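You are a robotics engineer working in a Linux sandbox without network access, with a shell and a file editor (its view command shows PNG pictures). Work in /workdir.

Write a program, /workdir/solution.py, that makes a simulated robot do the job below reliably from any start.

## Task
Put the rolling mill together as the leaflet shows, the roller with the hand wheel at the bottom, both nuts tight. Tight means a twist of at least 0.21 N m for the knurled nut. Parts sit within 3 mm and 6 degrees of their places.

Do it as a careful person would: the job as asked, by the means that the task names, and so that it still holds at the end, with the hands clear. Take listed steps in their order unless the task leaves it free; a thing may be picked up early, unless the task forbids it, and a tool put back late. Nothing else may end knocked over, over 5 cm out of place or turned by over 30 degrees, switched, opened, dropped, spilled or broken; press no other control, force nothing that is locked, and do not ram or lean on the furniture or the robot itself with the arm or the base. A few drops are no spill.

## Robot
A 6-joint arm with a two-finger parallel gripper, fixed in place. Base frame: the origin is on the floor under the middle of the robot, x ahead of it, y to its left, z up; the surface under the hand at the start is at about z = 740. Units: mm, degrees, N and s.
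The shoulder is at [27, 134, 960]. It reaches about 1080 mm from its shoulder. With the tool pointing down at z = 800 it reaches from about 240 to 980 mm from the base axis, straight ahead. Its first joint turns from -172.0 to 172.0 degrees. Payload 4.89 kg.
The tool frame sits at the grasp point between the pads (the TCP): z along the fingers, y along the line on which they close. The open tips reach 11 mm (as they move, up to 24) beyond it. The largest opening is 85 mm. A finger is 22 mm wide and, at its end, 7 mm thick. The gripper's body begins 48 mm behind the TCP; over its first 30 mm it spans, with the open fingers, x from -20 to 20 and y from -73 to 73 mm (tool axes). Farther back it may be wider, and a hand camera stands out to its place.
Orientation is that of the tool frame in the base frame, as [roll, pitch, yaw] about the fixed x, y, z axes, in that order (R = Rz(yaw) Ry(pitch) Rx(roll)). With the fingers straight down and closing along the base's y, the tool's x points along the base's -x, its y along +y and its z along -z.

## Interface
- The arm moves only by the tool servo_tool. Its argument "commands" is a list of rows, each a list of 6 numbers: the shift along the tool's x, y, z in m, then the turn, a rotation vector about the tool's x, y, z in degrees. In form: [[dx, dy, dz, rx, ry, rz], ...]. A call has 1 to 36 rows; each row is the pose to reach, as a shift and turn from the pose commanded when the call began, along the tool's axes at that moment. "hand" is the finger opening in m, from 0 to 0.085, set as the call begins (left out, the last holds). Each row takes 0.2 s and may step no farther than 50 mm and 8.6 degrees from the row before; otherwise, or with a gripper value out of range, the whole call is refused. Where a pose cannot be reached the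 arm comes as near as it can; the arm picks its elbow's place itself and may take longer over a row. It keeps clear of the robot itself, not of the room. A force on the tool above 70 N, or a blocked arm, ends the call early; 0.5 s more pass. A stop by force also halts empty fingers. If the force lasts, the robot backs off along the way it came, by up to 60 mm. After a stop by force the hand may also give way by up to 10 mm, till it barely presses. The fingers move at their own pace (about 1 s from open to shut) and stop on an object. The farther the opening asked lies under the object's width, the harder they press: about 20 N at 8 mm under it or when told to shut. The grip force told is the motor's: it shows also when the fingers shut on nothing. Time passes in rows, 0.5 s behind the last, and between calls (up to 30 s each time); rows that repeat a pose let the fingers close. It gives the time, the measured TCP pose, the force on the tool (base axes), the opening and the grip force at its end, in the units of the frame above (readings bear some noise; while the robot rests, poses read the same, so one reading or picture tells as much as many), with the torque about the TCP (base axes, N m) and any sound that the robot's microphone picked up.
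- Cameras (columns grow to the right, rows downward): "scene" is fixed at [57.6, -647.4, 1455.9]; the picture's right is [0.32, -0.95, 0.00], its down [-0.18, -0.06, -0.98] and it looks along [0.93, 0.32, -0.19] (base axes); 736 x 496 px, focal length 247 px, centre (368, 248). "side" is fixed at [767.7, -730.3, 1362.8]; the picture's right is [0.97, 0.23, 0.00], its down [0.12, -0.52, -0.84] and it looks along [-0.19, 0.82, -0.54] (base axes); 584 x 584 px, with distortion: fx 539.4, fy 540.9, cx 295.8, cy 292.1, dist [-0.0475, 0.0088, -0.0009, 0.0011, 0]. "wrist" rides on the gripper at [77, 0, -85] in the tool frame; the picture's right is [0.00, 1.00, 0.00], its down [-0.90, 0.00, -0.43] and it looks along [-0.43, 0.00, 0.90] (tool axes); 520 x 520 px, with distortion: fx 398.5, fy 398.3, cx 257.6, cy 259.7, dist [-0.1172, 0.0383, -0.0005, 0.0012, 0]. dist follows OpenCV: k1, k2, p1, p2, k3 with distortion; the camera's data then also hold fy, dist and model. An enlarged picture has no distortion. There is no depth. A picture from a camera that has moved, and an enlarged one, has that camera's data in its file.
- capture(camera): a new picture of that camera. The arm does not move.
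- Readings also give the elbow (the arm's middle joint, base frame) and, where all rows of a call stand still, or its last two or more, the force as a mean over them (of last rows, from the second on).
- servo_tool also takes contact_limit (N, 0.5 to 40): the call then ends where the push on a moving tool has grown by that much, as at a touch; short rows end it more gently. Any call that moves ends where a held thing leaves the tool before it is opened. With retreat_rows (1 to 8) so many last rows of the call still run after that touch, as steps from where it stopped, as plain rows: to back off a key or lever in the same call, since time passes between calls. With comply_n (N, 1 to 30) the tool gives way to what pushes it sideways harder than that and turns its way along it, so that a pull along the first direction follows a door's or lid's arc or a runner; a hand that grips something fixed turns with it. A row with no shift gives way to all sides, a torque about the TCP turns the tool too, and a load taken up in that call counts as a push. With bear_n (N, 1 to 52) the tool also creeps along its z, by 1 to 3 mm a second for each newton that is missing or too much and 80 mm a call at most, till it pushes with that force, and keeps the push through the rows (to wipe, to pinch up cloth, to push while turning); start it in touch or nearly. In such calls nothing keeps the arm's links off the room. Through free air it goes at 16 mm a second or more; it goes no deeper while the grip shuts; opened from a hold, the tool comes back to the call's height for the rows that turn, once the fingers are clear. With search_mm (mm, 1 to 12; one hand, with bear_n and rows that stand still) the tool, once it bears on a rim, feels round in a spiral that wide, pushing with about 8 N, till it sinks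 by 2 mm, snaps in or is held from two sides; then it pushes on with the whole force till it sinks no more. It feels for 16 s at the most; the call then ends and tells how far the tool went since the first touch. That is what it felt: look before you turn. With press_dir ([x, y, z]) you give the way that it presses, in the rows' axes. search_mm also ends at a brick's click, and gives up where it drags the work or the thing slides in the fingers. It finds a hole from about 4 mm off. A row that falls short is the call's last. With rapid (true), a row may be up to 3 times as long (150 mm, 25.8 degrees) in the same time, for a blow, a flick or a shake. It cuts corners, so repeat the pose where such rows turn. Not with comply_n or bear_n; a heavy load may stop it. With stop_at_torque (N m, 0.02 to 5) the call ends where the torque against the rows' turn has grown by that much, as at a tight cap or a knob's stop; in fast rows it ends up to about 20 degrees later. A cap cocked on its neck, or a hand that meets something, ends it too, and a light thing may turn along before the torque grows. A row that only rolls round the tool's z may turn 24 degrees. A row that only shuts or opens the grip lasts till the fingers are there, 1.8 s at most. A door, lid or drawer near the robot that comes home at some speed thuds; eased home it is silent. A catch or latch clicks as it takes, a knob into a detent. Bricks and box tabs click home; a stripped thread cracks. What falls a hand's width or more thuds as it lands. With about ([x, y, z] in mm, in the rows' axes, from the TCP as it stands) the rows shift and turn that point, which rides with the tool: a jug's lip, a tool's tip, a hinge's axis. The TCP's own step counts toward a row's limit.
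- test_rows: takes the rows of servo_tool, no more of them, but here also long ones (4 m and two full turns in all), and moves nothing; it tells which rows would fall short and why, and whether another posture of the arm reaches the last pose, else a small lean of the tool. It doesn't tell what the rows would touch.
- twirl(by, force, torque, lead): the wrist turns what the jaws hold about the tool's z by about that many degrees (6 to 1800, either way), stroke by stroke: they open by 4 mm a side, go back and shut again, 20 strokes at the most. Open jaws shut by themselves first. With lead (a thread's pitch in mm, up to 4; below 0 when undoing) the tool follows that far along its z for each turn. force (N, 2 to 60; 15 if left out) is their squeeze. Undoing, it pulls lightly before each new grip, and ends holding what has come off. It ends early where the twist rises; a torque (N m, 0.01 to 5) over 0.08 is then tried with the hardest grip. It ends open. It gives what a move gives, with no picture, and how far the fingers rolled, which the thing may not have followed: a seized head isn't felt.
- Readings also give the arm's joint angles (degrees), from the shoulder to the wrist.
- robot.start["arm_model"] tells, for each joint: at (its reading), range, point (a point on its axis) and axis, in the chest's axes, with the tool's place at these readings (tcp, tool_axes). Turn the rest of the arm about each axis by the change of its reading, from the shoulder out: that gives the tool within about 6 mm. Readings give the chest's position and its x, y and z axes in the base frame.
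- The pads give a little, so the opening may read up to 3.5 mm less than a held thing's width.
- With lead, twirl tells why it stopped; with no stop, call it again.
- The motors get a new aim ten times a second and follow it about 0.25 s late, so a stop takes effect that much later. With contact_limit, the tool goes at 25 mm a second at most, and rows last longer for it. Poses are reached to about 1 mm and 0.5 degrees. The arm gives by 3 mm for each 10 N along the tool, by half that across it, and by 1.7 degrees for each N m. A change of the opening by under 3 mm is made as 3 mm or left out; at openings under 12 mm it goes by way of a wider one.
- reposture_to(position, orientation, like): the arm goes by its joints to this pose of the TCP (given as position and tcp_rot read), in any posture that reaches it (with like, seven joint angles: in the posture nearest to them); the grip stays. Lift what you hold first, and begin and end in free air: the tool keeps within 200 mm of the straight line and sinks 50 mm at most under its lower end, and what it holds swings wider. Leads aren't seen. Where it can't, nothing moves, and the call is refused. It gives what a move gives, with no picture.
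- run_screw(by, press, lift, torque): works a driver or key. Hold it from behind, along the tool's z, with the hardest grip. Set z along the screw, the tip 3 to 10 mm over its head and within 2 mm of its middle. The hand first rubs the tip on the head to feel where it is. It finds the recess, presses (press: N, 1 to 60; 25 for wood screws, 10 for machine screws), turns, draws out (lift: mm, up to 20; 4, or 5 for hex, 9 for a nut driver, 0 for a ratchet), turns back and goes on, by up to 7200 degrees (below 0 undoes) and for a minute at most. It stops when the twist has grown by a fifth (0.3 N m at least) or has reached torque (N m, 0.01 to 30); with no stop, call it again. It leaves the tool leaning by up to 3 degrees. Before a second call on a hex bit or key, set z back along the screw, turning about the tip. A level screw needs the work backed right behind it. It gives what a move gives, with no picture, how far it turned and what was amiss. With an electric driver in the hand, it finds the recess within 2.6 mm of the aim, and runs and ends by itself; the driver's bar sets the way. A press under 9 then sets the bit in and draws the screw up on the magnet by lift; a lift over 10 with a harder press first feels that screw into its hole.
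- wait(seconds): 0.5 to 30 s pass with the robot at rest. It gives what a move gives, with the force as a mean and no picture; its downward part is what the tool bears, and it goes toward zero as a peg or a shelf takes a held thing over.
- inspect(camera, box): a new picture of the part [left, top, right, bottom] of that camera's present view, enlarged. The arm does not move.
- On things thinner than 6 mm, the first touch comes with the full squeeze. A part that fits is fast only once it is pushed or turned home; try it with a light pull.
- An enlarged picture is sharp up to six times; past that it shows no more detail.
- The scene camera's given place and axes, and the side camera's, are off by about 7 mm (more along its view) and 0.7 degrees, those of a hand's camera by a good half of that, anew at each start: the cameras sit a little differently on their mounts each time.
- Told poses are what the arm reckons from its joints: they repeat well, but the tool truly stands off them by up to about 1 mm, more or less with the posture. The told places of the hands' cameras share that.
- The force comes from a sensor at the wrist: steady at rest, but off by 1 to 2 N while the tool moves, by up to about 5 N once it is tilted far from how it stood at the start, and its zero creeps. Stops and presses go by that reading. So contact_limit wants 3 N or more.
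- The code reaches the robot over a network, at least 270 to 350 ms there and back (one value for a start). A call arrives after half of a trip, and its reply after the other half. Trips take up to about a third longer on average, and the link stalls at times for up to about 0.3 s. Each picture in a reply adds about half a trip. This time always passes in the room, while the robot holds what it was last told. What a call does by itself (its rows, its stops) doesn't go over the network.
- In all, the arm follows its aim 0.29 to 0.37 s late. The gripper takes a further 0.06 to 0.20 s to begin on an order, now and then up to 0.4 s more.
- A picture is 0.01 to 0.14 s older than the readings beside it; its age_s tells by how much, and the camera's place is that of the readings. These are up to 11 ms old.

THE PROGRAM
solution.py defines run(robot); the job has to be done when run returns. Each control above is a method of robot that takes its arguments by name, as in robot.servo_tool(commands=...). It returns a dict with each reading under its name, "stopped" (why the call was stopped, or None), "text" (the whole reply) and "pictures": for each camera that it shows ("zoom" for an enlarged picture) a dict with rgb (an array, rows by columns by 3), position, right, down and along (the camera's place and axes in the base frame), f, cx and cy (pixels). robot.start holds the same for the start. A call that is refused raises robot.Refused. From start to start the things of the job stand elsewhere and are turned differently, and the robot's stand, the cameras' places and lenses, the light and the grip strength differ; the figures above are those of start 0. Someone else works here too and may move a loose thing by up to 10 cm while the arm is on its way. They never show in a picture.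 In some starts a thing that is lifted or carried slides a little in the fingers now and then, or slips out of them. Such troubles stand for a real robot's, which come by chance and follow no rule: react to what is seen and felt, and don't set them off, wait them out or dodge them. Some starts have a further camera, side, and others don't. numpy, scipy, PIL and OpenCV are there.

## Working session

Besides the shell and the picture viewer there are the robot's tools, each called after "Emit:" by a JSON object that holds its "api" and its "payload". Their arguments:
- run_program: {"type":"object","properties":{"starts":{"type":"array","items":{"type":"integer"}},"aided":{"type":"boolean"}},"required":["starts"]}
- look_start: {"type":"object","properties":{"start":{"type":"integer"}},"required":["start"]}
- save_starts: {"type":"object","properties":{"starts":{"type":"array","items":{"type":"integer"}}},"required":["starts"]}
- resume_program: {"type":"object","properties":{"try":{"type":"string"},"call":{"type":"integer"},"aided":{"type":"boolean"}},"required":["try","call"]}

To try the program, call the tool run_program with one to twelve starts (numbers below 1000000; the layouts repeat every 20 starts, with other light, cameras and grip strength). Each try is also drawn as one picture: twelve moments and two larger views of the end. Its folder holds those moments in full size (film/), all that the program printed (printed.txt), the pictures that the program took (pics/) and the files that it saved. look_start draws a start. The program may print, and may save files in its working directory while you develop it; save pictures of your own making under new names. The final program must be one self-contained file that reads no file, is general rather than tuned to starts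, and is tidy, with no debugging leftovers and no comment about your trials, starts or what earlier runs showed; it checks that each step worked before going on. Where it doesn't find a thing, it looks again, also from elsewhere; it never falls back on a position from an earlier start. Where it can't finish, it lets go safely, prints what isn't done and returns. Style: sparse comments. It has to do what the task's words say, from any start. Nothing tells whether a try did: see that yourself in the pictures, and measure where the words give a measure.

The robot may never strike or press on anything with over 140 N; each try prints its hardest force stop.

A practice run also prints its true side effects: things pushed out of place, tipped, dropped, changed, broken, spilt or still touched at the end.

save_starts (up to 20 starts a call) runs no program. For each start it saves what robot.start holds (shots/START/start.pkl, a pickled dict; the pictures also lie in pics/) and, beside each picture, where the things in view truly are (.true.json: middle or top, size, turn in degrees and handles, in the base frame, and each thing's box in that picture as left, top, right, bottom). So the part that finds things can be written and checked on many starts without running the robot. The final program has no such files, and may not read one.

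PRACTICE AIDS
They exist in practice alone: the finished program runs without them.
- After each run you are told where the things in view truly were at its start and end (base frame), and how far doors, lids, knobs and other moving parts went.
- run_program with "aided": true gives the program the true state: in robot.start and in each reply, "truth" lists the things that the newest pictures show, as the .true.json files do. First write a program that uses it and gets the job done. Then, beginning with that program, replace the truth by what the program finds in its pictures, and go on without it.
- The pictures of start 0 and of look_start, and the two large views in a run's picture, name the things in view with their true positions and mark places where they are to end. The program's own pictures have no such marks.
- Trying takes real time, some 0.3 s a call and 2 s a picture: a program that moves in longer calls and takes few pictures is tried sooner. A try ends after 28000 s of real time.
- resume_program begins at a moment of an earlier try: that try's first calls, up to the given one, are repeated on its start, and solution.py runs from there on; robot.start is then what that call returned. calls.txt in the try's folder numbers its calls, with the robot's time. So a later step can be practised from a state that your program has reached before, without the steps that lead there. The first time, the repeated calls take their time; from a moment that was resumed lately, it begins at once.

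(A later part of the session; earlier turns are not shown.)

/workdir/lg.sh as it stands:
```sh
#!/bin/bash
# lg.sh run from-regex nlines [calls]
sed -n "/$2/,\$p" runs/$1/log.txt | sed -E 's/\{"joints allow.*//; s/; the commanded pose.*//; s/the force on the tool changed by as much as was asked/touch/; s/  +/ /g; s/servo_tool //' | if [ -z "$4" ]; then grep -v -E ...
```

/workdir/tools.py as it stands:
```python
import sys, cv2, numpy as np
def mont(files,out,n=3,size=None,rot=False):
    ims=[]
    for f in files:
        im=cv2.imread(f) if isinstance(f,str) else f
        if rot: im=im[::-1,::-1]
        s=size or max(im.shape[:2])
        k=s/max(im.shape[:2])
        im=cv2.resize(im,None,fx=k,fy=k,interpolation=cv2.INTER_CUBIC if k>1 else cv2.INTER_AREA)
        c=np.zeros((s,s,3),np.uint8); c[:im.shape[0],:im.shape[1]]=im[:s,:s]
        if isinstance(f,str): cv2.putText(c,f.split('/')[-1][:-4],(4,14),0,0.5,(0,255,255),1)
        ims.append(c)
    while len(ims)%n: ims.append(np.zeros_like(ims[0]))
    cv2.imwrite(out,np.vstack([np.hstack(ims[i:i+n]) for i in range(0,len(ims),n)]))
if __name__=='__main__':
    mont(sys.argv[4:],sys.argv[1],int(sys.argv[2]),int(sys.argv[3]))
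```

Emit:
{"api": "run_program", "payload": {"starts": [132,133,134,135,136,137,138,139,140,141,142,143]}}

```text
start 132: the program ran to its end; ended at 998 s after 258 calls; force stops 0; side effects: none; picture: runs/012_start132/film.png
truly, at the start (base frame, mm): bronze saddle middle [703.0, -170.0, 758.0], turned -57.0 degrees; bronze saddle middle [1060.0, -45.0, 749.0], turned 142.0 degrees; spring block middle [890.0, -301.0, 765.0], turned 13.0 degrees; spring block middle [926.0, -37.0, 765.0], turned 96.0 degrees; pressure block middle [725.0, -110.0, 759.0], turned 21.0 degrees; pressure block middle [884.0, 55.0, 750.0], turned -106.0 degrees; plain roller middle [646.0, 191.0, 780.0], turned -136.0 degrees; pattern roller middle [578.0, 139.0, 780.0], turned -135.0 degrees; mill yoke middle [532.0, 65.0, 764.0], turned -45.0 degrees; feed table middle [864.0, -239.0, 763.0], turned -45.0 degrees; knurled nut middle [729.0, -257.0, 752.0], turned 171.0 degrees; knurled nut middle [817.0, -312.0, 756.0], turned 73.0 degrees; mill frame middle [740.0, 5.0, 808.0], turned -45.0 degrees; beige job board middle [716.0, -20.0, 760.0], turned -45.0 degrees; rolling mill leaflet middle [928.0, 192.0, 873.0], turned -45.0 degrees
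truly, at the end (base frame, mm): bronze saddle middle [718.0, 42.0, 788.0], turned -45.0 degrees; bronze saddle middle [777.0, -17.0, 788.0], turned -45.0 degrees; spring block middle [777.0, -18.0, 813.0], turned -45.0 degrees; spring block middle [718.0, 42.0, 813.0], turned 134.0 degrees; pressure block middle [718.0, 42.0, 840.0], turned 135.0 degrees; pressure block middle [777.0, -18.0, 840.0], turned -46.0 degrees; plain roller middle [756.0, 4.0, 796.0], turned -147.0 degrees; pattern roller middle [747.0, 12.0, 829.0], turned -139.0 degrees; mill yoke middle [747.0, 12.0, 856.0], turned -45.0 degrees; feed table middle [718.0, -17.0, 809.0], turned -45.0 degrees; knurled nut middle [731.0, 55.0, 868.0], turned 119.0 degrees; knurled nut middle [764.0, -31.0, 868.0], turned 54.0 degrees; mill frame middle [740.0, 5.0, 808.0], turned -45.0 degrees; beige job board middle [716.0, -20.0, 760.0], turned -45.0 degrees; rolling mill leaflet middle [928.0, 192.0, 873.0], turned -45.0 degrees
Nut tight: 0.39 N m.
Nut tight: 0.43 N m.
The mill is put together.

start 133: the program ran to its end; ended at 1078 s after 308 calls; force stops 0; side effects: none; picture: runs/012_start133/film.png
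truly, at the start (base frame, mm): bronze saddle middle [563.0, -23.0, 758.0], turned 149.0 degrees; bronze saddle middle [749.0, 122.0, 749.0], turned 132.0 degrees; spring block middle [518.0, -4.0, 765.0], turned 17.0 degrees; spring block middle [853.0, 15.0, 756.0], turned 24.0 degrees; pressure block middle [683.0, -165.0, 759.0], turned 168.0 degrees; pressure block middle [1010.0, -77.0, 750.0], turned 136.0 degrees; plain roller middle [540.0, 227.0, 780.0], turned -136.0 degrees; pattern roller middle [472.0, 175.0, 780.0], turned -135.0 degrees; mill yoke middle [426.0, 100.0, 764.0], turned -45.0 degrees; feed table middle [758.0, -204.0, 763.0], turned -45.0 degrees; knurled nut middle [547.0, -78.0, 756.0], turned -40.0 degrees; knurled nut middle [623.0, -189.0, 756.0], turned -163.0 degrees
truly, at the end (base frame, mm): bronze saddle middle [612.0, 77.0, 788.0], turned 135.0 degrees; bronze saddle middle [671.0, 18.0, 788.0], turned 135.0 degrees; spring block middle [612.0, 77.0, 813.0], turned 135.0 degrees; spring block middle [671.0, 17.0, 813.0], turned -45.0 degrees; pressure block middle [612.0, 77.0, 840.0], turned 135.0 degrees; pressure block middle [671.0, 18.0, 840.0], turned 135.0 degrees; plain roller middle [650.0, 39.0, 796.0], turned -147.0 degrees; pattern roller middle [641.0, 48.0, 829.0], turned -137.0 degrees; mill yoke middle [641.0, 48.0, 856.0], turned -45.0 degrees; feed table middle [612.0, 18.0, 809.0], turned -45.0 degrees; knurled nut middle [625.0, 91.0, 868.0], turned -31.0 degrees; knurled nut middle [658.0, 4.0, 868.0], turned 168.0 degrees; mill frame middle [634.0, 40.0, 808.0], turned -45.0 degrees; beige job board middle [610.0, 16.0, 760.0], turned -45.0 degrees; rolling mill leaflet middle [821.0, 227.0, 873.0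], turned -45.0 degrees
Starting the step anew: the fingers did not get hold of the knurled nut.
Nut tight: 0.43 N m.
Nut tight: 0.42 N m.
The mill is put together.

start 134: the program ran to its end; ended at 1089 s after 307 calls; force stops 0; side effects: none; picture: runs/012_start134/film.png
truly, at the start (base frame, mm): bronze saddle middle [694.0, -164.0, 758.0], turned 157.0 degrees; bronze saddle middle [921.0, 6.0, 753.0], turned -122.0 degrees; spring block middle [776.0, -140.0, 765.0], turned 157.0 degrees; spring block middle [836.0, -34.0, 765.0], turned -151.0 degrees; pressure block middle [909.0, -171.0, 759.0], turned -176.0 degrees; pressure block middle [1021.0, -85.0, 750.0], turned -93.0 degrees; plain roller middle [611.0, 227.0, 780.0], turned -136.0 degrees; pattern roller middle [542.0, 175.0, 780.0], turned -135.0 degrees; mill yoke middle [496.0, 100.0, 764.0], turned -45.0 degrees; feed table middle [829.0, -204.0, 763.0], turned -45.0 degrees; knurled nut middle [621.0, -124.0, 756.0], turned 64.0 degrees; knurled nut middle [727.0, -206.0, 756.0], turned 26.0 degrees; mill frame middle [705.0, 40.0, 808.0], turned -45.0 degrees; beige job board middle [680.0, 16.0, 760.0], turned -45.0 degrees; rolling mill leaflet middle [858.0, 256.0, 873.0], turned -42.0 degrees
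truly, at the end (base frame, mm): bronze saddle middle [683.0, 77.0, 788.0], turned 135.0 degrees; bronze saddle middle [742.0, 17.0, 788.0], turned -45.0 degrees; spring block middle [742.0, 18.0, 813.0], turned 135.0 degrees; spring block middle [683.0, 77.0, 813.0], turned -46.0 degrees; pressure block middle [682.0, 77.0, 840.0], turned -46.0 degrees; pressure block middle [742.0, 18.0, 840.0], turned 135.0 degrees; plain roller middle [720.0, 40.0, 796.0], turned -147.0 degrees; pattern roller middle [712.0, 48.0, 829.0], turned -138.0 degrees; mill yoke middle [712.0, 48.0, 856.0], turned -45.0 degrees; feed table middle [682.0, 18.0, 809.0], turned -45.0 degrees; knurled nut middle [696.0, 91.0, 868.0], turned 71.0 degrees; knurled nut middle [728.0, 4.0, 868.0], turned 6.0 degrees; mill frame middle [705.0, 40.0, 808.0], turned -45.0 degrees; beige job board middle [680.0, 16.0, 760.0], turned -45.0 degrees; rolling mill leaflet middle [858.0, 256.0, 873.0], turned -42.0 degrees
Nut tight: 0.37 N m.
Nut tight: 0.34 N m.
The mill is put together.

start 135: the program ran to its end; ended at 993 s after 252 calls; force stops 0; side effects: none; picture: runs/012_start135/film.png
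truly, at the start (base frame, mm): bronze saddle middle [632.0, -129.0, 758.0], turned -32.0 degrees; bronze saddle middle [851.0, 27.0, 758.0], turned -98.0 degrees; spring block middle [581.0, 37.0, 765.0], turned 8.0 degrees; spring block middle [928.0, 7.0, 756.0], turned -57.0 degrees; pressure block middle [822.0, -272.0, 759.0], turned -102.0 degrees; pressure block middle [902.0, -71.0, 759.0], turned -157.0 degrees; plain roller middle [611.0, 227.0, 780.0], turned -136.0 degrees; pattern roller middle [542.0, 175.0, 780.0], turned -135.0 degrees; mill yoke middle [496.0, 100.0, 764.0], turned -45.0 degrees; feed table middle [829.0, -204.0, 763.0], turned -45.0 degrees; knurled nut middle [664.0, -190.0, 753.0], turned -11.0 degrees; knurled nut middle [699.0, -231.0, 751.0], turned 126.0 degrees; beige job board middle [680.0, 16.0, 760.0], turned -45.0 degrees; mill frame middle [705.0, 40.0, 808.0], turned -45.0 degrees
truly, at the end (base frame, mm): bronze saddle middle [742.0, 18.0, 788.0], turned -45.0 degrees; bronze saddle middle [682.0, 77.0, 788.0], turned -45.0 degrees; spring block middle [683.0, 77.0, 813.0], turned 135.0 degrees; spring block middle [741.0, 18.0, 813.0], turned -45.0 degrees; pressure block middle [742.0, 18.0, 840.0], turned -45.0 degrees; pressure block middle [683.0, 77.0, 840.0], turned -45.0 degrees; plain roller middle [720.0, 39.0, 796.0], turned -147.0 degrees; pattern roller middle [712.0, 48.0, 829.0], turned -137.0 degrees; mill yoke middle [712.0, 48.0, 856.0], turned -45.0 degrees; feed table middle [682.0, 18.0, 809.0], turned -45.0 degrees; knurled nut middle [696.0, 91.0, 868.0], turned 46.0 degrees; knurled nut middle [728.0, 4.0, 868.0], turned 49.0 degrees; mill frame middle [705.0, 40.0, 808.0], turned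 -45.0 degrees; beige job board middle [680.0, 16.0, 760.0], turned -45.0 degrees; rolling mill leaflet middle [895.0, 226.0, 873.0], turned -44.0 degrees
Nut tight: 0.38 N m.
Nut tight: 0.35 N m.
The mill is put together.

start 136: the program ran to its end; ended at 1097 s after 307 calls; force stops 0; side effects: none; picture: runs/012_start136/film.png
truly, at the start (base frame, mm): bronze saddle middle [614.0, -1.0, 758.0], turned 68.0 degrees; bronze saddle middle [910.0, -21.0, 755.0], turned 80.0 degrees; spring block middle [765.0, -201.0, 750.0], turned 15.0 degrees; spring block middle [852.0, -68.0, 761.0], turned 46.0 degrees; pressure block middle [786.0, -81.0, 759.0], turned -3.0 degrees; pressure block middle [815.0, 139.0, 750.0], turned -111.0 degrees; plain roller middle [505.0, 333.0, 780.0], turned -136.0 degrees; pattern roller middle [436.0, 281.0, 780.0], turned -135.0 degrees; mill yoke middle [390.0, 206.0, 764.0], turned -45.0 degrees; feed table middle [723.0, -98.0, 763.0], turned -45.0 degrees; knurled nut middle [533.0, 30.0, 756.0], turned -141.0 degrees; knurled nut middle [646.0, 37.0, 756.0], turned 56.0 degrees; rolling mill leaflet middle [712.0, 398.0, 873.0], turned -50.0 degrees; mill frame middle [599.0, 146.0, 808.0], turned -45.0 degrees; beige job board middle [574.0, 122.0, 760.0], turned -45.0 degrees
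truly, at the end (base frame, mm): bronze saddle middle [576.0, 183.0, 788.0], turned 135.0 degrees; bronze saddle middle [636.0, 124.0, 788.0], turned 135.0 degrees; spring block middle [635.0, 124.0, 813.0], turned 135.0 degrees; spring block middle [576.0, 183.0, 813.0], turned 135.0 degrees; pressure block middle [635.0, 124.0, 840.0], turned -45.0 degrees; pressure block middle [576.0, 183.0, 840.0], turned -45.0 degrees; plain roller middle [614.0, 146.0, 796.0], turned -147.0 degrees; pattern roller middle [606.0, 154.0, 829.0], turned -137.0 degrees; mill yoke middle [606.0, 153.0, 856.0], turned -45.0 degrees; feed table middle [576.0, 124.0, 809.0], turned -45.0 degrees; knurled nut middle [622.0, 110.0, 868.0], turned -174.0 degrees; knurled nut middle [590.0, 197.0, 868.0], turned 81.0 degrees; mill frame middle [599.0, 146.0, 808.0], turned -45.0 degrees; beige job board middle [574.0, 122.0, 760.0], turned -45.0 degrees; rolling mill leaflet middle [712.0, 398.0, 873.0], turned -50.0 degrees
Starting the step anew: the fingers did not get hold of the pressure block.
Nut tight: 0.37 N m.
Nut tight: 0.36 N m.
The mill is put together.

start 137: the program ran to its end; ended at 1066 s after 280 calls; force stops 0; side effects: none; picture: runs/012_start137/film.png
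truly, at the start (base frame, mm): bronze saddle middle [624.0, -95.0, 758.0], turned 55.0 degrees; bronze saddle middle [916.0, -121.0, 758.0], turned -171.0 degrees; spring block middle [803.0, -244.0, 765.0], turned 24.0 degrees; spring block middle [981.0, -86.0, 765.0], turned 112.0 degrees; pressure block middle [716.0, -178.0, 759.0], turned 74.0 degrees; pressure block middle [977.0, -149.0, 759.0], turned 149.0 degrees; plain roller middle [611.0, 227.0, 780.0], turned -136.0 degrees; pattern roller middle [542.0, 175.0, 780.0], turned -135.0 degrees; mill yoke middle [496.0, 100.0, 764.0], turned -45.0 degrees; feed table middle [829.0, -204.0, 763.0], turned -45.0 degrees; knurled nut middle [733.0, -108.0, 756.0], turned -45.0 degrees; knurled nut middle [811.0, -120.0, 756.0], turned 24.0 degrees; mill frame middle [705.0, 40.0, 808.0], turned -45.0 degrees; beige job board middle [680.0, 16.0, 760.0], turned -45.0 degrees
truly, at the end (base frame, mm): bronze saddle middle [683.0, 77.0, 788.0], turned 135.0 degrees; bronze saddle middle [742.0, 18.0, 788.0], turned 135.0 degrees; spring block middle [742.0, 17.0, 813.0], turned -45.0 degrees; spring block middle [683.0, 77.0, 813.0], turned 135.0 degrees; pressure block middle [683.0, 77.0, 840.0], turned 135.0 degrees; pressure block middle [742.0, 17.0, 840.0], turned 135.0 degrees; plain roller middle [720.0, 39.0, 796.0], turned -147.0 degrees; pattern roller middle [712.0, 48.0, 829.0], turned -139.0 degrees; mill yoke middle [713.0, 47.0, 856.0], turned -45.0 degrees; feed table middle [683.0, 18.0, 809.0], turned -45.0 degrees; knurled nut middle [696.0, 90.0, 868.0], turned -37.0 degrees; knurled nut middle [728.0, 4.0, 868.0], turned 3.0 degrees; mill frame middle [705.0, 40.0, 808.0], turned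 -45.0 degrees; beige job board middle [680.0, 16.0, 760.0], turned -45.0 degrees; rolling mill leaflet middle [861.0, 240.0, 873.0], turned -43.0 degrees
Nut tight: 0.48 N m.
Nut tight: 0.50 N m.
The mill is put together.

start 138: the program ran to its end; ended at 997 s after 315 calls; force stops 0; side effects: none; picture: runs/012_start138/film.png
truly, at the start (base frame, mm): bronze saddle middle [582.0, -185.0, 755.0], turned 90.0 degrees; bronze saddle middle [915.0, -65.0, 755.0], turned 82.0 degrees; spring block middle [818.0, -334.0, 765.0], turned -169.0 degrees; spring block middle [918.0, -160.0, 765.0], turned 64.0 degrees; pressure block middle [907.0, -280.0, 759.0], turned 140.0 degrees; pressure block middle [992.0, -138.0, 755.0], turned -71.0 degrees; plain roller middle [611.0, 156.0, 780.0], turned -136.0 degrees; pattern roller middle [542.0, 104.0, 780.0], turned -135.0 degrees; mill yoke middle [496.0, 30.0, 764.0], turned -45.0 degrees; feed table middle [829.0, -274.0, 763.0], turned -45.0 degrees; knurled nut middle [682.0, -250.0, 756.0], turned -179.0 degrees; knurled nut middle [725.0, -282.0, 756.0], turned -69.0 degrees; mill frame middle [705.0, -30.0, 808.0], turned -45.0 degrees; beige job board middle [680.0, -55.0, 760.0], turned -45.0 degrees; rolling mill leaflet middle [880.0, 169.0, 873.0], turned -43.0 degrees
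truly, at the end (base frame, mm): bronze saddle middle [682.0, 6.0, 788.0], turned 135.0 degrees; bronze saddle middle [742.0, -53.0, 788.0], turned 135.0 degrees; spring block middle [742.0, -53.0, 813.0], turned 135.0 degrees; spring block middle [683.0, 6.0, 813.0], turned 135.0 degrees; pressure block middle [742.0, -53.0, 840.0], turned 135.0 degrees; pressure block middle [682.0, 6.0, 840.0], turned -45.0 degrees; plain roller middle [720.0, -32.0, 796.0], turned -147.0 degrees; pattern roller middle [713.0, -23.0, 829.0], turned -138.0 degrees; mill yoke middle [712.0, -23.0, 856.0], turned -45.0 degrees; feed table middle [829.0, -274.0, 763.0], turned -45.0 degrees; knurled nut middle [682.0, -250.0, 756.0], turned -179.0 degrees; knurled nut middle [696.0, 20.0, 868.0], turned -36.0 degrees; mill frame middle [705.0, -30.0, 808.0], turned -45.0 degrees; beige job board middle [680.0, -55.0, 760.0], turned -45.0 degrees; rolling mill leaflet middle [880.0, 169.0, 873.0], turned -43.0 degrees
Starting the step anew: the spring block slipped out of the fingers.
Starting the step anew: the spring block slipped out of the fingers.
Nut tight: 0.33 N m.
Starting the step anew: no knurled nut was found that the hand has room to take.
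Starting the step anew: no knurled nut was found that the hand has room to take.
Starting the step anew: no knurled nut was found that the hand has room to take.
Starting the step anew: no knurled nut was found that the hand has room to take.
Starting the step anew: no knurled nut was found that the hand has room to take.
Starting the step anew: no knurled nut was found that the hand has room to take.
Starting the step anew: no knurled nut was found that the hand has room to take.
Stopped: the knurled nut could not be fitted. Not fitted: knurled nut, feed table.

start 139: the program ran to its end; ended at 880 s after 252 calls; force stops 0; side effects: none; picture: runs/012_start139/film.png
truly, at the start (base frame, mm): bronze saddle middle [475.0, 140.0, 758.0], turned -43.0 degrees; bronze saddle middle [735.0, 153.0, 758.0], turned 139.0 degrees; spring block middle [790.0, -103.0, 765.0], turned 34.0 degrees; spring block middle [761.0, 100.0, 765.0], turned 127.0 degrees; pressure block middle [509.0, 21.0, 759.0], turned -33.0 degrees; pressure block middle [945.0, 118.0, 750.0], turned -63.0 degrees; plain roller middle [505.0, 333.0, 780.0], turned -136.0 degrees; pattern roller middle [436.0, 281.0, 780.0], turned -135.0 degrees; mill yoke middle [390.0, 206.0, 764.0], turned -45.0 degrees; feed table middle [723.0, -98.0, 763.0], turned -45.0 degrees; knurled nut middle [580.0, -69.0, 756.0], turned -50.0 degrees; knurled nut middle [665.0, -165.0, 756.0], turned 3.0 degrees; mill frame middle [599.0, 146.0, 808.0], turned -45.0 degrees; beige job board middle [574.0, 122.0, 760.0], turned -45.0 degrees; rolling mill leaflet middle [742.0, 380.0, 873.0], turned -41.0 degrees
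truly, at the end (base frame, mm): bronze saddle middle [577.0, 183.0, 788.0], turned -45.0 degrees; bronze saddle middle [636.0, 124.0, 788.0], turned 135.0 degrees; spring block middle [636.0, 123.0, 813.0], turned -45.0 degrees; spring block middle [576.0, 183.0, 813.0], turned 135.0 degrees; pressure block middle [576.0, 183.0, 840.0], turned -45.0 degrees; pressure block middle [636.0, 123.0, 840.0], turned -45.0 degrees; plain roller middle [614.0, 146.0, 796.0], turned -147.0 degrees; pattern roller middle [606.0, 154.0, 829.0], turned -137.0 degrees; mill yoke middle [606.0, 154.0, 856.0], turned -45.0 degrees; feed table middle [576.0, 124.0, 809.0], turned -45.0 degrees; knurled nut middle [590.0, 197.0, 868.0], turned -39.0 degrees; knurled nut middle [622.0, 110.0, 868.0], turned -38.0 degrees; mill frame middle [599.0, 146.0, 808.0], turned -45.0 degrees; beige job board middle [574.0, 122.0, 760.0], turned -45.0 degrees; rolling mill leaflet middle [742.0, 380.0, 873.0], turned -41.0 degrees
Nut tight: 0.48 N m.
Nut tight: 0.33 N m.
The mill is put together.

start 140: the program ran to its end; ended at 488 s after 230 calls; force stops 0; side effects: none; picture: runs/012_start140/film.png
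truly, at the start (base frame, mm): bronze saddle middle [555.0, -88.0, 758.0], turned 17.0 degrees; bronze saddle middle [723.0, 52.0, 758.0], turned 114.0 degrees; spring block middle [672.0, -206.0, 765.0], turned -72.0 degrees; spring block middle [909.0, 5.0, 756.0], turned 149.0 degrees; pressure block middle [686.0, -16.0, 759.0], turned 0.0 degrees; pressure block middle [789.0, 85.0, 750.0], turned -86.0 degrees; plain roller middle [505.0, 262.0, 780.0], turned -136.0 degrees; pattern roller middle [436.0, 210.0, 780.0], turned -135.0 degrees; mill yoke middle [390.0, 136.0, 764.0], turned -45.0 degrees; feed table middle [723.0, -168.0, 763.0], turned -45.0 degrees; knurled nut middle [611.0, -153.0, 756.0], turned -60.0 degrees; knurled nut middle [671.0, -117.0, 756.0], turned -45.0 degrees; mill frame middle [599.0, 76.0, 808.0], turned -45.0 degrees; beige job board middle [574.0, 51.0, 760.0], turned -45.0 degrees
truly, at the end (base frame, mm): bronze saddle middle [636.0, 53.0, 788.0], turned -45.0 degrees; bronze saddle middle [577.0, 113.0, 788.0], turned 135.0 degrees; spring block middle [576.0, 112.0, 813.0], turned -45.0 degrees; spring block middle [636.0, 53.0, 813.0], turned 135.0 degrees; pressure block middle [577.0, 112.0, 840.0], turned 135.0 degrees; pressure block middle [636.0, 53.0, 840.0], turned 135.0 degrees; plain roller middle [615.0, 75.0, 796.0], turned -147.0 degrees; pattern roller middle [606.0, 83.0, 829.0], turned -136.0 degrees; mill yoke middle [390.0, 136.0, 764.0], turned -45.0 degrees; feed table middle [723.0, -168.0, 763.0], turned -45.0 degrees; knurled nut middle [611.0, -153.0, 756.0], turned -60.0 degrees; knurled nut middle [671.0, -117.0, 756.0], turned -45.0 degrees; mill frame middle [599.0, 76.0, 808.0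], turned -45.0 degrees; beige job board middle [574.0, 51.0, 760.0], turned -45.0 degrees; rolling mill leaflet middle [776.0, 274.0, 873.0], turned -44.0 degrees
Starting the step anew: no yoke was found that the hand has room to take.
Starting the step anew: no yoke was found that the hand has room to take.
Starting the step anew: no yoke was found that the hand has room to take.
Starting the step anew: no yoke was found that the hand has room to take.
Starting the step anew: no yoke was found that the hand has room to take.
Starting the step anew: no yoke was found that the hand has room to take.
Starting the step anew: no yoke was found that the hand has room to take.
Stopped: the yoke could not be fitted. Not fitted: yoke, knurled nut, knurled nut, feed table.

start 141: the program ran to its end; ended at 1104 s after 317 calls; force stops 0; side effects: none; picture: runs/012_start141/film.png
truly, at the start (base frame, mm): bronze saddle middle [797.0, -110.0, 758.0], turned 50.0 degrees; bronze saddle middle [677.0, 258.0, 749.0], turned 63.0 degrees; spring block middle [565.0, 32.0, 765.0], turned -146.0 degrees; spring block middle [864.0, 81.0, 750.0], turned -174.0 degrees; pressure block middle [606.0, -36.0, 759.0], turned 46.0 degrees; pressure block middle [820.0, -17.0, 759.0], turned -173.0 degrees; plain roller middle [505.0, 333.0, 780.0], turned -136.0 degrees; pattern roller middle [436.0, 281.0, 780.0], turned -135.0 degrees; mill yoke middle [390.0, 206.0, 764.0], turned -45.0 degrees; feed table middle [723.0, -98.0, 763.0], turned -45.0 degrees; knurled nut middle [692.0, -31.0, 756.0], turned -8.0 degrees; knurled nut middle [695.0, -145.0, 756.0], turned -85.0 degrees; mill frame middle [599.0, 146.0, 808.0], turned -45.0 degrees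; beige job board middle [574.0, 122.0, 760.0], turned -45.0 degrees; rolling mill leaflet middle [801.0, 324.0, 873.0], turned -46.0 degrees
truly, at the end (base frame, mm): bronze saddle middle [636.0, 124.0, 788.0], turned 135.0 degrees; bronze saddle middle [576.0, 184.0, 788.0], turned 135.0 degrees; spring block middle [577.0, 183.0, 813.0], turned -45.0 degrees; spring block middle [636.0, 124.0, 813.0], turned 135.0 degrees; pressure block middle [577.0, 183.0, 840.0], turned 134.0 degrees; pressure block middle [635.0, 123.0, 840.0], turned 135.0 degrees; plain roller middle [615.0, 145.0, 796.0], turned -148.0 degrees; pattern roller middle [606.0, 154.0, 829.0], turned -138.0 degrees; mill yoke middle [606.0, 154.0, 856.0], turned -45.0 degrees; feed table middle [576.0, 124.0, 809.0], turned -45.0 degrees; knurled nut middle [590.0, 197.0, 868.0], turned 1.0 degrees; knurled nut middle [622.0, 110.0, 868.0], turned -96.0 degrees; mill frame middle [599.0, 146.0, 808.0], turned -45.0 degrees; beige job board middle [574.0, 122.0, 760.0], turned -45.0 degrees; rolling mill leaflet middle [801.0, 324.0, 873.0], turned -46.0 degrees
Starting the step anew: the fingers did not get hold of the spring block.
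Nut tight: 0.35 N m.
Nut tight: 0.38 N m.
The mill is put together.

start 142: the program ran to its end; ended at 1243 s after 372 calls; force stops 0; side effects: none; picture: runs/012_start142/film.png
truly, at the start (base frame, mm): bronze saddle middle [524.0, -405.0, 757.0], turned 24.0 degrees; bronze saddle middle [736.0, -35.0, 758.0], turned 161.0 degrees; spring block middle [476.0, -287.0, 765.0], turned -71.0 degrees; spring block middle [734.0, -389.0, 765.0], turned 166.0 degrees; pressure block middle [524.0, -151.0, 759.0], turned -5.0 degrees; pressure block middle [758.0, -327.0, 755.0], turned -63.0 degrees; plain roller middle [692.0, 128.0, 780.0], turned 179.0 degrees; pattern roller middle [607.0, 140.0, 780.0], turned -180.0 degrees; mill yoke middle [522.0, 120.0, 764.0], turned -90.0 degrees; feed table middle [542.0, -330.0, 763.0], turned -90.0 degrees; knurled nut middle [427.0, -185.0, 754.0], turned -93.0 degrees; knurled nut middle [455.0, -236.0, 756.0], turned -163.0 degrees; mill frame middle [627.0, -70.0, 808.0], turned -90.0 degrees; beige job board middle [592.0, -70.0, 760.0], turned -90.0 degrees; rolling mill leaflet middle [883.0, -48.0, 873.0], turned -93.0 degrees
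truly, at the end (base frame, mm): bronze saddle middle [637.0, -112.0, 788.0], turned 90.0 degrees; bronze saddle middle [637.0, -28.0, 788.0], turned 90.0 degrees; spring block middle [637.0, -28.0, 813.0], turned -90.0 degrees; spring block middle [637.0, -112.0, 813.0], turned 90.0 degrees; pressure block middle [637.0, -28.0, 840.0], turned 90.0 degrees; pressure block middle [637.0, -112.0, 840.0], turned -90.0 degrees; plain roller middle [637.0, -82.0, 796.0], turned 168.0 degrees; pattern roller middle [637.0, -70.0, 829.0], turned 177.0 degrees; mill yoke middle [637.0, -70.0, 856.0], turned -90.0 degrees; feed table middle [595.0, -69.0, 809.0], turned -90.0 degrees; knurled nut middle [618.0, -112.0, 868.0], turned 95.0 degrees; knurled nut middle [656.0, -28.0, 868.0], turned -122.0 degrees; mill frame middle [627.0, -70.0, 808.0], turned -90.0 degrees; beige job board middle [592.0, -70.0, 760.0], turned -90.0 degrees; rolling mill leaflet middle [883.0, -48.0, 873.0], turned -93.0 degrees
Starting the step anew: the bronze saddle slipped out of the fingers.
Starting the step anew: the pressure block slipped out of the fingers.
Nut tight: 0.39 N m.
Starting the step anew: no knurled nut was found that the hand has room to take.
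Starting the step anew: the knurled nut slipped out of the fingers.
Nut tight: 0.33 N m.
The mill is put together.

start 143: the program ran to its end; ended at 975 s after 263 calls; force stops 0; side effects: none; picture: runs/012_start143/film.png
truly, at the start (base frame, mm): bronze saddle middle [773.0, -204.0, 758.0], turned 139.0 degrees; bronze saddle middle [746.0, 64.0, 758.0], turned 95.0 degrees; spring block middle [740.0, -57.0, 765.0], turned 57.0 degrees; spring block middle [755.0, 163.0, 761.0], turned 116.0 degrees; pressure block middle [537.0, 25.0, 759.0], turned -125.0 degrees; pressure block middle [834.0, -20.0, 759.0], turned 92.0 degrees; plain roller middle [540.0, 297.0, 780.0], turned -136.0 degrees; pattern roller middle [472.0, 245.0, 780.0], turned -135.0 degrees; mill yoke middle [426.0, 171.0, 764.0], turned -45.0 degrees; feed table middle [758.0, -133.0, 763.0], turned -45.0 degrees; knurled nut middle [598.0, -37.0, 756.0], turned -173.0 degrees; knurled nut middle [702.0, -186.0, 756.0], turned 127.0 degrees
truly, at the end (base frame, mm): bronze saddle middle [671.0, 88.0, 788.0], turned 135.0 degrees; bronze saddle middle [612.0, 148.0, 788.0], turned -45.0 degrees; spring block middle [612.0, 148.0, 813.0], turned 135.0 degrees; spring block middle [671.0, 88.0, 813.0], turned 135.0 degrees; pressure block middle [612.0, 148.0, 840.0], turned -45.0 degrees; pressure block middle [671.0, 88.0, 840.0], turned 135.0 degrees; plain roller middle [650.0, 110.0, 796.0], turned -148.0 degrees; pattern roller middle [641.0, 118.0, 829.0], turned -138.0 degrees; mill yoke middle [641.0, 119.0, 856.0], turned -46.0 degrees; feed table middle [612.0, 89.0, 809.0], turned -45.0 degrees; knurled nut middle [625.0, 161.0, 868.0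], turned -169.0 degrees; knurled nut middle [658.0, 75.0, 868.0], turned 97.0 degrees; mill frame middle [634.0, 111.0, 808.0], turned -45.0 degrees; beige job board middle [610.0, 86.0, 760.0], turned -45.0 degrees; rolling mill leaflet middle [860.0, 250.0, 873.0], turned -44.0 degrees
Starting the step anew: the spring block slipped out of the fingers.
Nut tight: 0.35 N m.
Nut tight: 0.52 N m.
The mill is put together.
```

```bash
cd /workdir; cat tmp/mocks.txt | cut -c1-220 | grep -v 'Nut tight' | head -70
```

```text
== 11
== 12
== 13
== 14
== 15
== 16
== 17
== 18
```

```bash
cd /workdir && grep -v '^  \[' runs/012_start140/log.txt | sed -E 's/  +/ /g' | grep -v '^refit_mill: True' | awk 'NR<=36' | cut -c1-150; echo ......; ./lg.sh 012_start140 'no yoke' 24
```

```text
calibrate: True [-1.91 1.72 4.74 0.43 -0.07 0.33] v2 finger pads=0.84
find_leaflet: [-11.58 163.03 -9. -0.01 -0.01 1.24] [0.17 0.21] v5 leaflet=0.87
identify: True [265.78 -95.07 9.24] v8 feed table=0.89
identify: True [ 86.06 -154.06 7.88] v9 knurled nut=0.43 bronze saddle=0.79
identify: True [102.34 62.32 8.05] v10 knurled nut=0.42 bronze saddle=0.96
identify: False [-155.68 65.33 8.05] v11 knurled nut=0.51 pressure block=0.40
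identify: True [ 256.16 -155.08 7.88] v12 spring block=0.89
identify: True [266.09 157.57 8.12] v13 spring block=0.93
identify: True [122.26 122.19 8.09] v14 knurled nut=0.47 pressure block=0.92
identify: True [125.49 -10.48 7.99] v15 knurled nut=0.46 pressure block=0.95
identify: True [ 169.75 -159.52 7.88] v16 knurled nut=0.77
identify: True [186.29 -91.37 7.93] v17 knurled nut=0.81
identify: True [-209.36 56.42 28.89] v20 plain roller=0.70
identify: True [-209.25 -28.87 26.42] v21 pattern roller=0.89
identify: False [-189.7 -114.58 14.3 ] v22 
identify: True [-60.51 -17.61 18.08] v23 yoke=0.63
survey: 
 feed table [262.55 -95. 10.29] tilt 1 
 bronze saddle [ 85.03 -156.81 8.88] tilt 180 
 bronze saddle [105.06 61.23 9.05] tilt 0 
 spring block [ 251.25 -157.05 16.38] tilt 0 
 spring block [269.3 159.2 7.62] tilt 0 
 pressure block [127.67 131.5 1.5 ] tilt 90 
 pressure block [126.07 -12.8 9.99] tilt 0 
 knurled nut [ 170.11 -163.05 7.38] tilt 0 
 knurled nut [187.09 -94.97 7.43] tilt 0 
 plain roller [-209.85 55.76 30.58] tilt 0 
 pattern roller [-209.95 -29.46 30.78] tilt 0 
 yoke [-60.06 -13.73 35.95] tilt 2
survey:
refresh: True [105.21 61.61 9.06 0.01 -0.06 159.03] v25 bronze saddle=0.96
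approach: bronze saddle direct w=20.8 open=36.8 cost=0 lean=0
take: [ 0. 0. 21.02 127.28 -127.28 -0. ]
sight_part: True [ 0.52 -0. 21.27 127.15 -127.26 -0.47] v31 bronze saddle=0.91
sight_part: True [ 0.41 0. 21.42 127.19 -127.24 -0.46] v33 bronze saddle=0.92
aim: [-42. 0. 114. 0. -0. 0.]
......
approach: TROUBLE no yoke was found that the hand has room to take v193 yoke=0.60
PRINT Starting the step anew: no yoke was found that the hand has room to take.
survey: 
 yoke [-46.52 -12.98 29.16] tilt 3
refresh: True [-45.63 -12.72 26.48 -0.14 -0.1 -89.97] v199 yoke=0.61
study: [-45.63 -12.72 26.48 -0.14 -0.1 -89.97]
approach: TROUBLE no yoke was found that the hand has room to take v199 yoke=0.61
PRINT Starting the step anew: no yoke was found that the hand has room to take.
survey: 
 yoke [-45.6 -12.71 26.37] tilt 0
refresh: True [-45.63 -12.66 26.62 -0.75 -0.24 -89.97] v205 yoke=0.62
study: [-45.63 -12.66 26.62 -0.75 -0.24 -89.97]
approach: TROUBLE no yoke was found that the hand has room to take v205 yoke=0.62
PRINT Starting the step anew: no yoke was found that the hand has room to take.
survey: 
 yoke [-45.75 -12.89 26.81] tilt 1
refresh: True [-45.86 -12.71 26.41 -0.32 -0.24 -90. ] v211 yoke=0.61
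study: [-45.86 -12.71 26.41 -0.32 -0.24 -90. ]
approach: TROUBLE no yoke was found that the hand has room to take v211 yoke=0.61
PRINT Starting the step anew: no yoke was found that the hand has room to take.
survey: 
 yoke [-45.92 -12.61 26.26] tilt 0
refresh: True [-45.66 -12.93 28.87 -3.59 -2.03 -89.65] v217 yoke=0.63
study: [-45.66 -12.93 28.87 -3.59 -2.03 -89.65]
```

```bash
cd /workdir && grep -v '^  \[' runs/012_start138/log.txt | sed -E 's/  +/ /g' | grep -E 'nut|^survey' | head -50 | cut -c1-150
```

```text
identify: True [ 19.41 -195.92 8.45] v9 knurled nut=0.39 bronze saddle=0.95
identify: True [-156.97 63.38 7.63] v10 knurled nut=0.62 pressure block=0.34
identify: False [-177.92 -25.01 7.79] v11 knurled nut=0.52 bronze saddle=0.48 pressure block=0.49
identify: True [269.32 114.42 8.16] v15 knurled nut=0.42 pressure block=0.91
identify: True [ 188.02 -173.58 8.66] v16 knurled nut=0.84
survey: 
 knurled nut [-171.23 60.59 13.76] tilt 71 
 knurled nut [ 191.78 -174.73 8.16] tilt 0 
survey:
survey:
survey:
survey:
survey: 
survey:
survey: 
survey:
survey:
survey:
survey:
survey:
refresh: True [-167.64 61.68 11.65 -106.55 32.02 -105.06] v247 knurled nut=0.60
refresh: True [ 192.13 -173.64 8.03 -0.03 0.03 152.64] v249 knurled nut=0.84
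approach: knurled nut direct w=27.7 open=43.7 cost=0 lean=0
sight_part: True [ 0.13 -0.01 20.68 -68.67 165.78 -0.54] v255 knurled nut=0.94
refit_mill: True [711.48 -22.82 749.06 0.03 0.01 -44.99] v255 knurled nut=0.94 mill frame=0.76
sight_part: True [ 0.13 0. 20.65 -68.66 165.75 -0.5 ] v257 knurled nut=0.92
refit_mill: True [711.49 -22.86 749.06 0.04 0.01 -44.96] v257 knurled nut=0.92 mill frame=0.78
sits: True knurled nut [-0.04 -0.16 0.2 -0.48 -0.49 0. ] 0.76 rivals 1:0.75 9:0.31 13:0.25 16:0.17 20:0.08 25:0.05 3:0.53 v276 mill frame=0.82 knurled
survey:
refresh: False [-167.43 61.94 12.1 -106.63 32.07 -104.96] v278 knurled nut=0.45
approach: TROUBLE no knurled nut was found that the hand has room to take v278 knurled nut=0.45
PRINT Starting the step anew: no knurled nut was found that the hand has room to take.
survey: 
 knurled nut [-167.09 62.14 11.88] tilt 90
refresh: False [-167.09 62.14 11.88 -106.49 32.1 -105.19] v284 knurled nut=0.46
approach: TROUBLE no knurled nut was found that the hand has room to take v284 knurled nut=0.46
PRINT Starting the step anew: no knurled nut was found that the hand has room to take.
survey: 
 knurled nut [-167.1 61.85 11.91] tilt 90
refresh: True [-165.02 52.38 10.73 -95.32 25.64 -111.06] v290 knurled nut=0.47
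approach: TROUBLE no knurled nut was found that the hand has room to take v290 knurled nut=0.47
PRINT Starting the step anew: no knurled nut was found that the hand has room to take.
survey: 
 knurled nut [-164.75 52.43 10.65] tilt 80
refresh: True [-164.9 53.19 9.05 -96.66 31.72 -113.18] v296 knurled nut=0.55
approach: TROUBLE no knurled nut was found that the hand has room to take v296 knurled nut=0.55
PRINT Starting the step anew: no knurled nut was found that the hand has room to take.
survey: 
 knurled nut [-164.57 52.98 9.08] tilt 81
refresh: True [-164.52 53.18 8.79 -96.7 31.75 -113.18] v302 knurled nut=0.52
```

```bash
cd /workdir && python3 tools.py tmp/m.png 4 330 runs/012_start140/o0{07,19,22,23}.jpg runs/012_start138/o0{07,10,11}.jpg runs/012_start138/o247.jpg; ls tmp/mk3/tmp/ tmp/mk3/tmp/mock11 2>/dev/null | tail -5; tail -3 tmp/mk3/tmp/mock11/log.txt | cut -c1-200; pgrep -fa mock.py
```

```text
v240.pkl
v242.pkl
v244.pkl
v246.pkl
v252.pkl
  [256] servo_tool 5 {} t=425 p=[np.float64(661.2), np.float64(-118.3), np.float64(833.8)] F=[0, 0, 0] op=44.2 g=0  
set_down: [ 170.   -150.     10.4  -119.37   15.74  119.2 ]
  [257] servo_tool 9 {'hand': 0.048} t=428 p=[np.float64(627.0), np.float64(-59.0), np.float64(815.1)] F=[0, 0, 0] op=48.2 g=0  
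```

View /workdir/tmp/m.png

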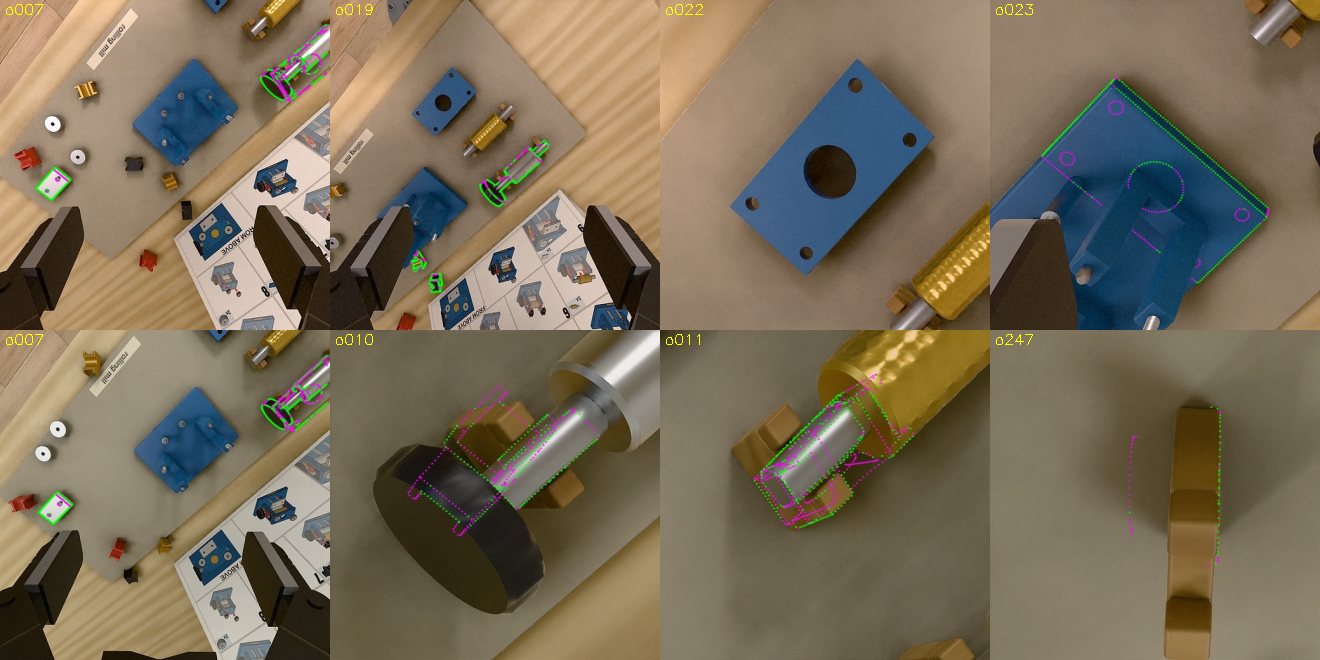

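```bash
cd /workdir && for s in 133 136 141; do echo "== $s"; grep -B7 -A9 'take: TROUBLE' runs/012_start$s/log.txt | sed -E 's/  +/ /g; s/servo_tool //; s/the force on the tool changed by as much as was asked/touch/; s/; the commanded.*//' | grep -v refit_mill | cut -c1-150; done
```

```text
== 133
refresh: True [ 22.19 -155.21 7.84 0.02 -0.05 -75.2 ] v213 knurled nut=0.83
approach: knurled nut direct w=27.7 open=43.7 cost=0 lean=0
 [214] 2 {} t=531 p=[547.2, -77.1, 817.8] F=[0.0, -1.1, -0.5] op=43.6 g=0.1 
 [215] 11 {'contact_limit': 6} t=534 p=[547.5, -77.4, 778.1] F=[0.6, 0.1, -1.0] op=43.6 g=0.0 
 [216] 1 {'hand': 0.0137} t=536 p=[547.6, -77.4, 778.1] F=[0.5, -0.1, -0.7] op=13.6 g=0.0 
 [217] 1 {'hand': 0.0437} t=538 p=[547.6, -77.4, 778.2] F=[0.7, 0.2, -0.8] op=43.6 g=0.0 
 [218] 5 {} t=541 p=[547.5, -77.2, 832.6] F=[0.1, -0.8, -1.3] op=43.6 g=0.1 
take: TROUBLE the fingers did not get hold of the knurled nut v213 knurled nut=0.83
PRINT Starting the step anew: the fingers did not get hold of the knurled nut.
 [219] 9 {'hand': 0.085} t=544 p=[639.5, 50.6, 1089.5] F=[0.6, -1.0, -0.9] op=85.2 g=0.1 
 [221] 5 {'hand': 0.085} t=547 p=[545.3, -75.4, 1049.7] F=[0.7, -1.1, -0.5] op=85.2 g=0.1 
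identify: True [ 100.75 -116.74 8.34] v223 knurled nut=0.81
survey: 
 knurled nut [ 154.2 -180.07 7.94] tilt 0 
 knurled nut [ 104.28 -118.91 7.76] tilt 0
 [224] 7 {'hand': 0.0437} t=552 p=[631.5, -109.6, 832.6] F=[0.5, -0.5, -0.1] op=43.6 g=0.1 
== 136
refresh: True [157.83 137.67 1.06 0.12 -0.01 -65.73] v178 pressure block=0.95
approach: pressure block direct w=20.8 open=36.8 cost=0 lean=0
 [179] 3 {} t=486 p=[814.7, 139.0, 815.0] F=[-0.4, -0.2, 0.2] op=36.9 g=0.0 
 [180] 11 {'contact_limit': 6} t=490 p=[814.1, 138.8, 774.6] F=[-0.1, -0.7, 0.1] op=36.9 g=0.0 
 [181] 1 {'hand': 0.0068} t=492 p=[814.1, 138.8, 774.8] F=[-0.1, -0.1, 0.6] op=7.5 g=0.0 
 [182] 1 {'hand': 0.0368} t=494 p=[814.1, 138.8, 774.8] F=[-0.2, -0.2, 0.1] op=36.9 g=0.0 
 [183] 6 {} t=496 p=[814.1, 138.7, 850.1] F=[0.1, -0.1, -0.1] op=36.9 g=0.0 
take: TROUBLE the fingers did not get hold of the pressure block v178 pressure block=0.95
PRINT Starting the step anew: the fingers did not get hold of the pressure block.
 [184] 10 {'hand': 0.085} t=499 p=[603.4, 154.5, 1090.4] F=[0.2, 0.2, 0.1] op=84.8 g=0.0 
 [186] 7 {'hand': 0.085} t=503 p=[810.6, 138.3, 1049.8] F=[0.0, 0.2, 0.1] op=84.8 g=0.0 
identify: True [208.42 172.62 8.73] v188 pressure block=0.85
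survey: 
 pressure block [294.57 -38.3 12.52] tilt 10 
 pressure block [213.64 171.83 1.58] tilt 2
 [189] 7 {'hand': 0.0368} t=511 p=[876.5, 120.2, 829.7] F=[-0.1, -0.1, 0.3] op=37.2 g=0.1 
== 141
refresh: True [233.76 131.26 1.65 -39.89 83.47 40.07] v126 spring block=0.97
approach: spring block rest [ 0. 90. 0.] w=32 open=48 cost=24 lean=0
 [127] 2 {} t=347 p=[864.3, 81.2, 815.6] F=[-0.2, -0.1, -0.1] op=48.4 g=0.1 
 [128] 12 {'contact_limit': 6} t=350 p=[864.3, 81.2, 774.6] F=[-0.6, 0.0, 0.7] op=48.4 g=0.1 
 [129] 1 {'hand': 0.018} t=352 p=[864.3, 81.2, 774.7] F=[-0.3, -0.1, 0.8] op=18.4 g=0.0 
 [130] 1 {'hand': 0.048} t=354 p=[864.3, 81.2, 774.7] F=[-0.6, 0.1, 0.7] op=48.4 g=0.1 
 [131] 5 {} t=356 p=[864.1, 81.0, 830.3] F=[-0.4, 0.3, 0.1] op=48.4 g=0.1 
take: TROUBLE the fingers did not get hold of the spring block v126 spring block=0.97
PRINT Starting the step anew: the fingers did not get hold of the spring block.
 [132] 9 {'hand': 0.085} t=359 p=[706.6, 153.2, 1072.5] F=[0.0, 0.5, -1.5] op=85.2 g=0.1 
 [134] 6 {'hand': 0.085} t=362 p=[860.9, 80.3, 1051.2] F=[-0.2, 0.4, 0.1] op=85.2 g=0.1 
identify: True [295.53 150.11 8.29] v136 spring block=0.90
survey: 
 spring block [302.04 148.49 1.63] tilt 90
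 [137] 8 {'hand': 0.048} t=368 p=[885.9, 42.5, 816.7] F=[-0.9, -0.6, 1.7] op=48.4 g=0.0 
refresh: True [301.98 148.75 2.03 -37.04 84.31 37.04] v138 spring block=0.94
```

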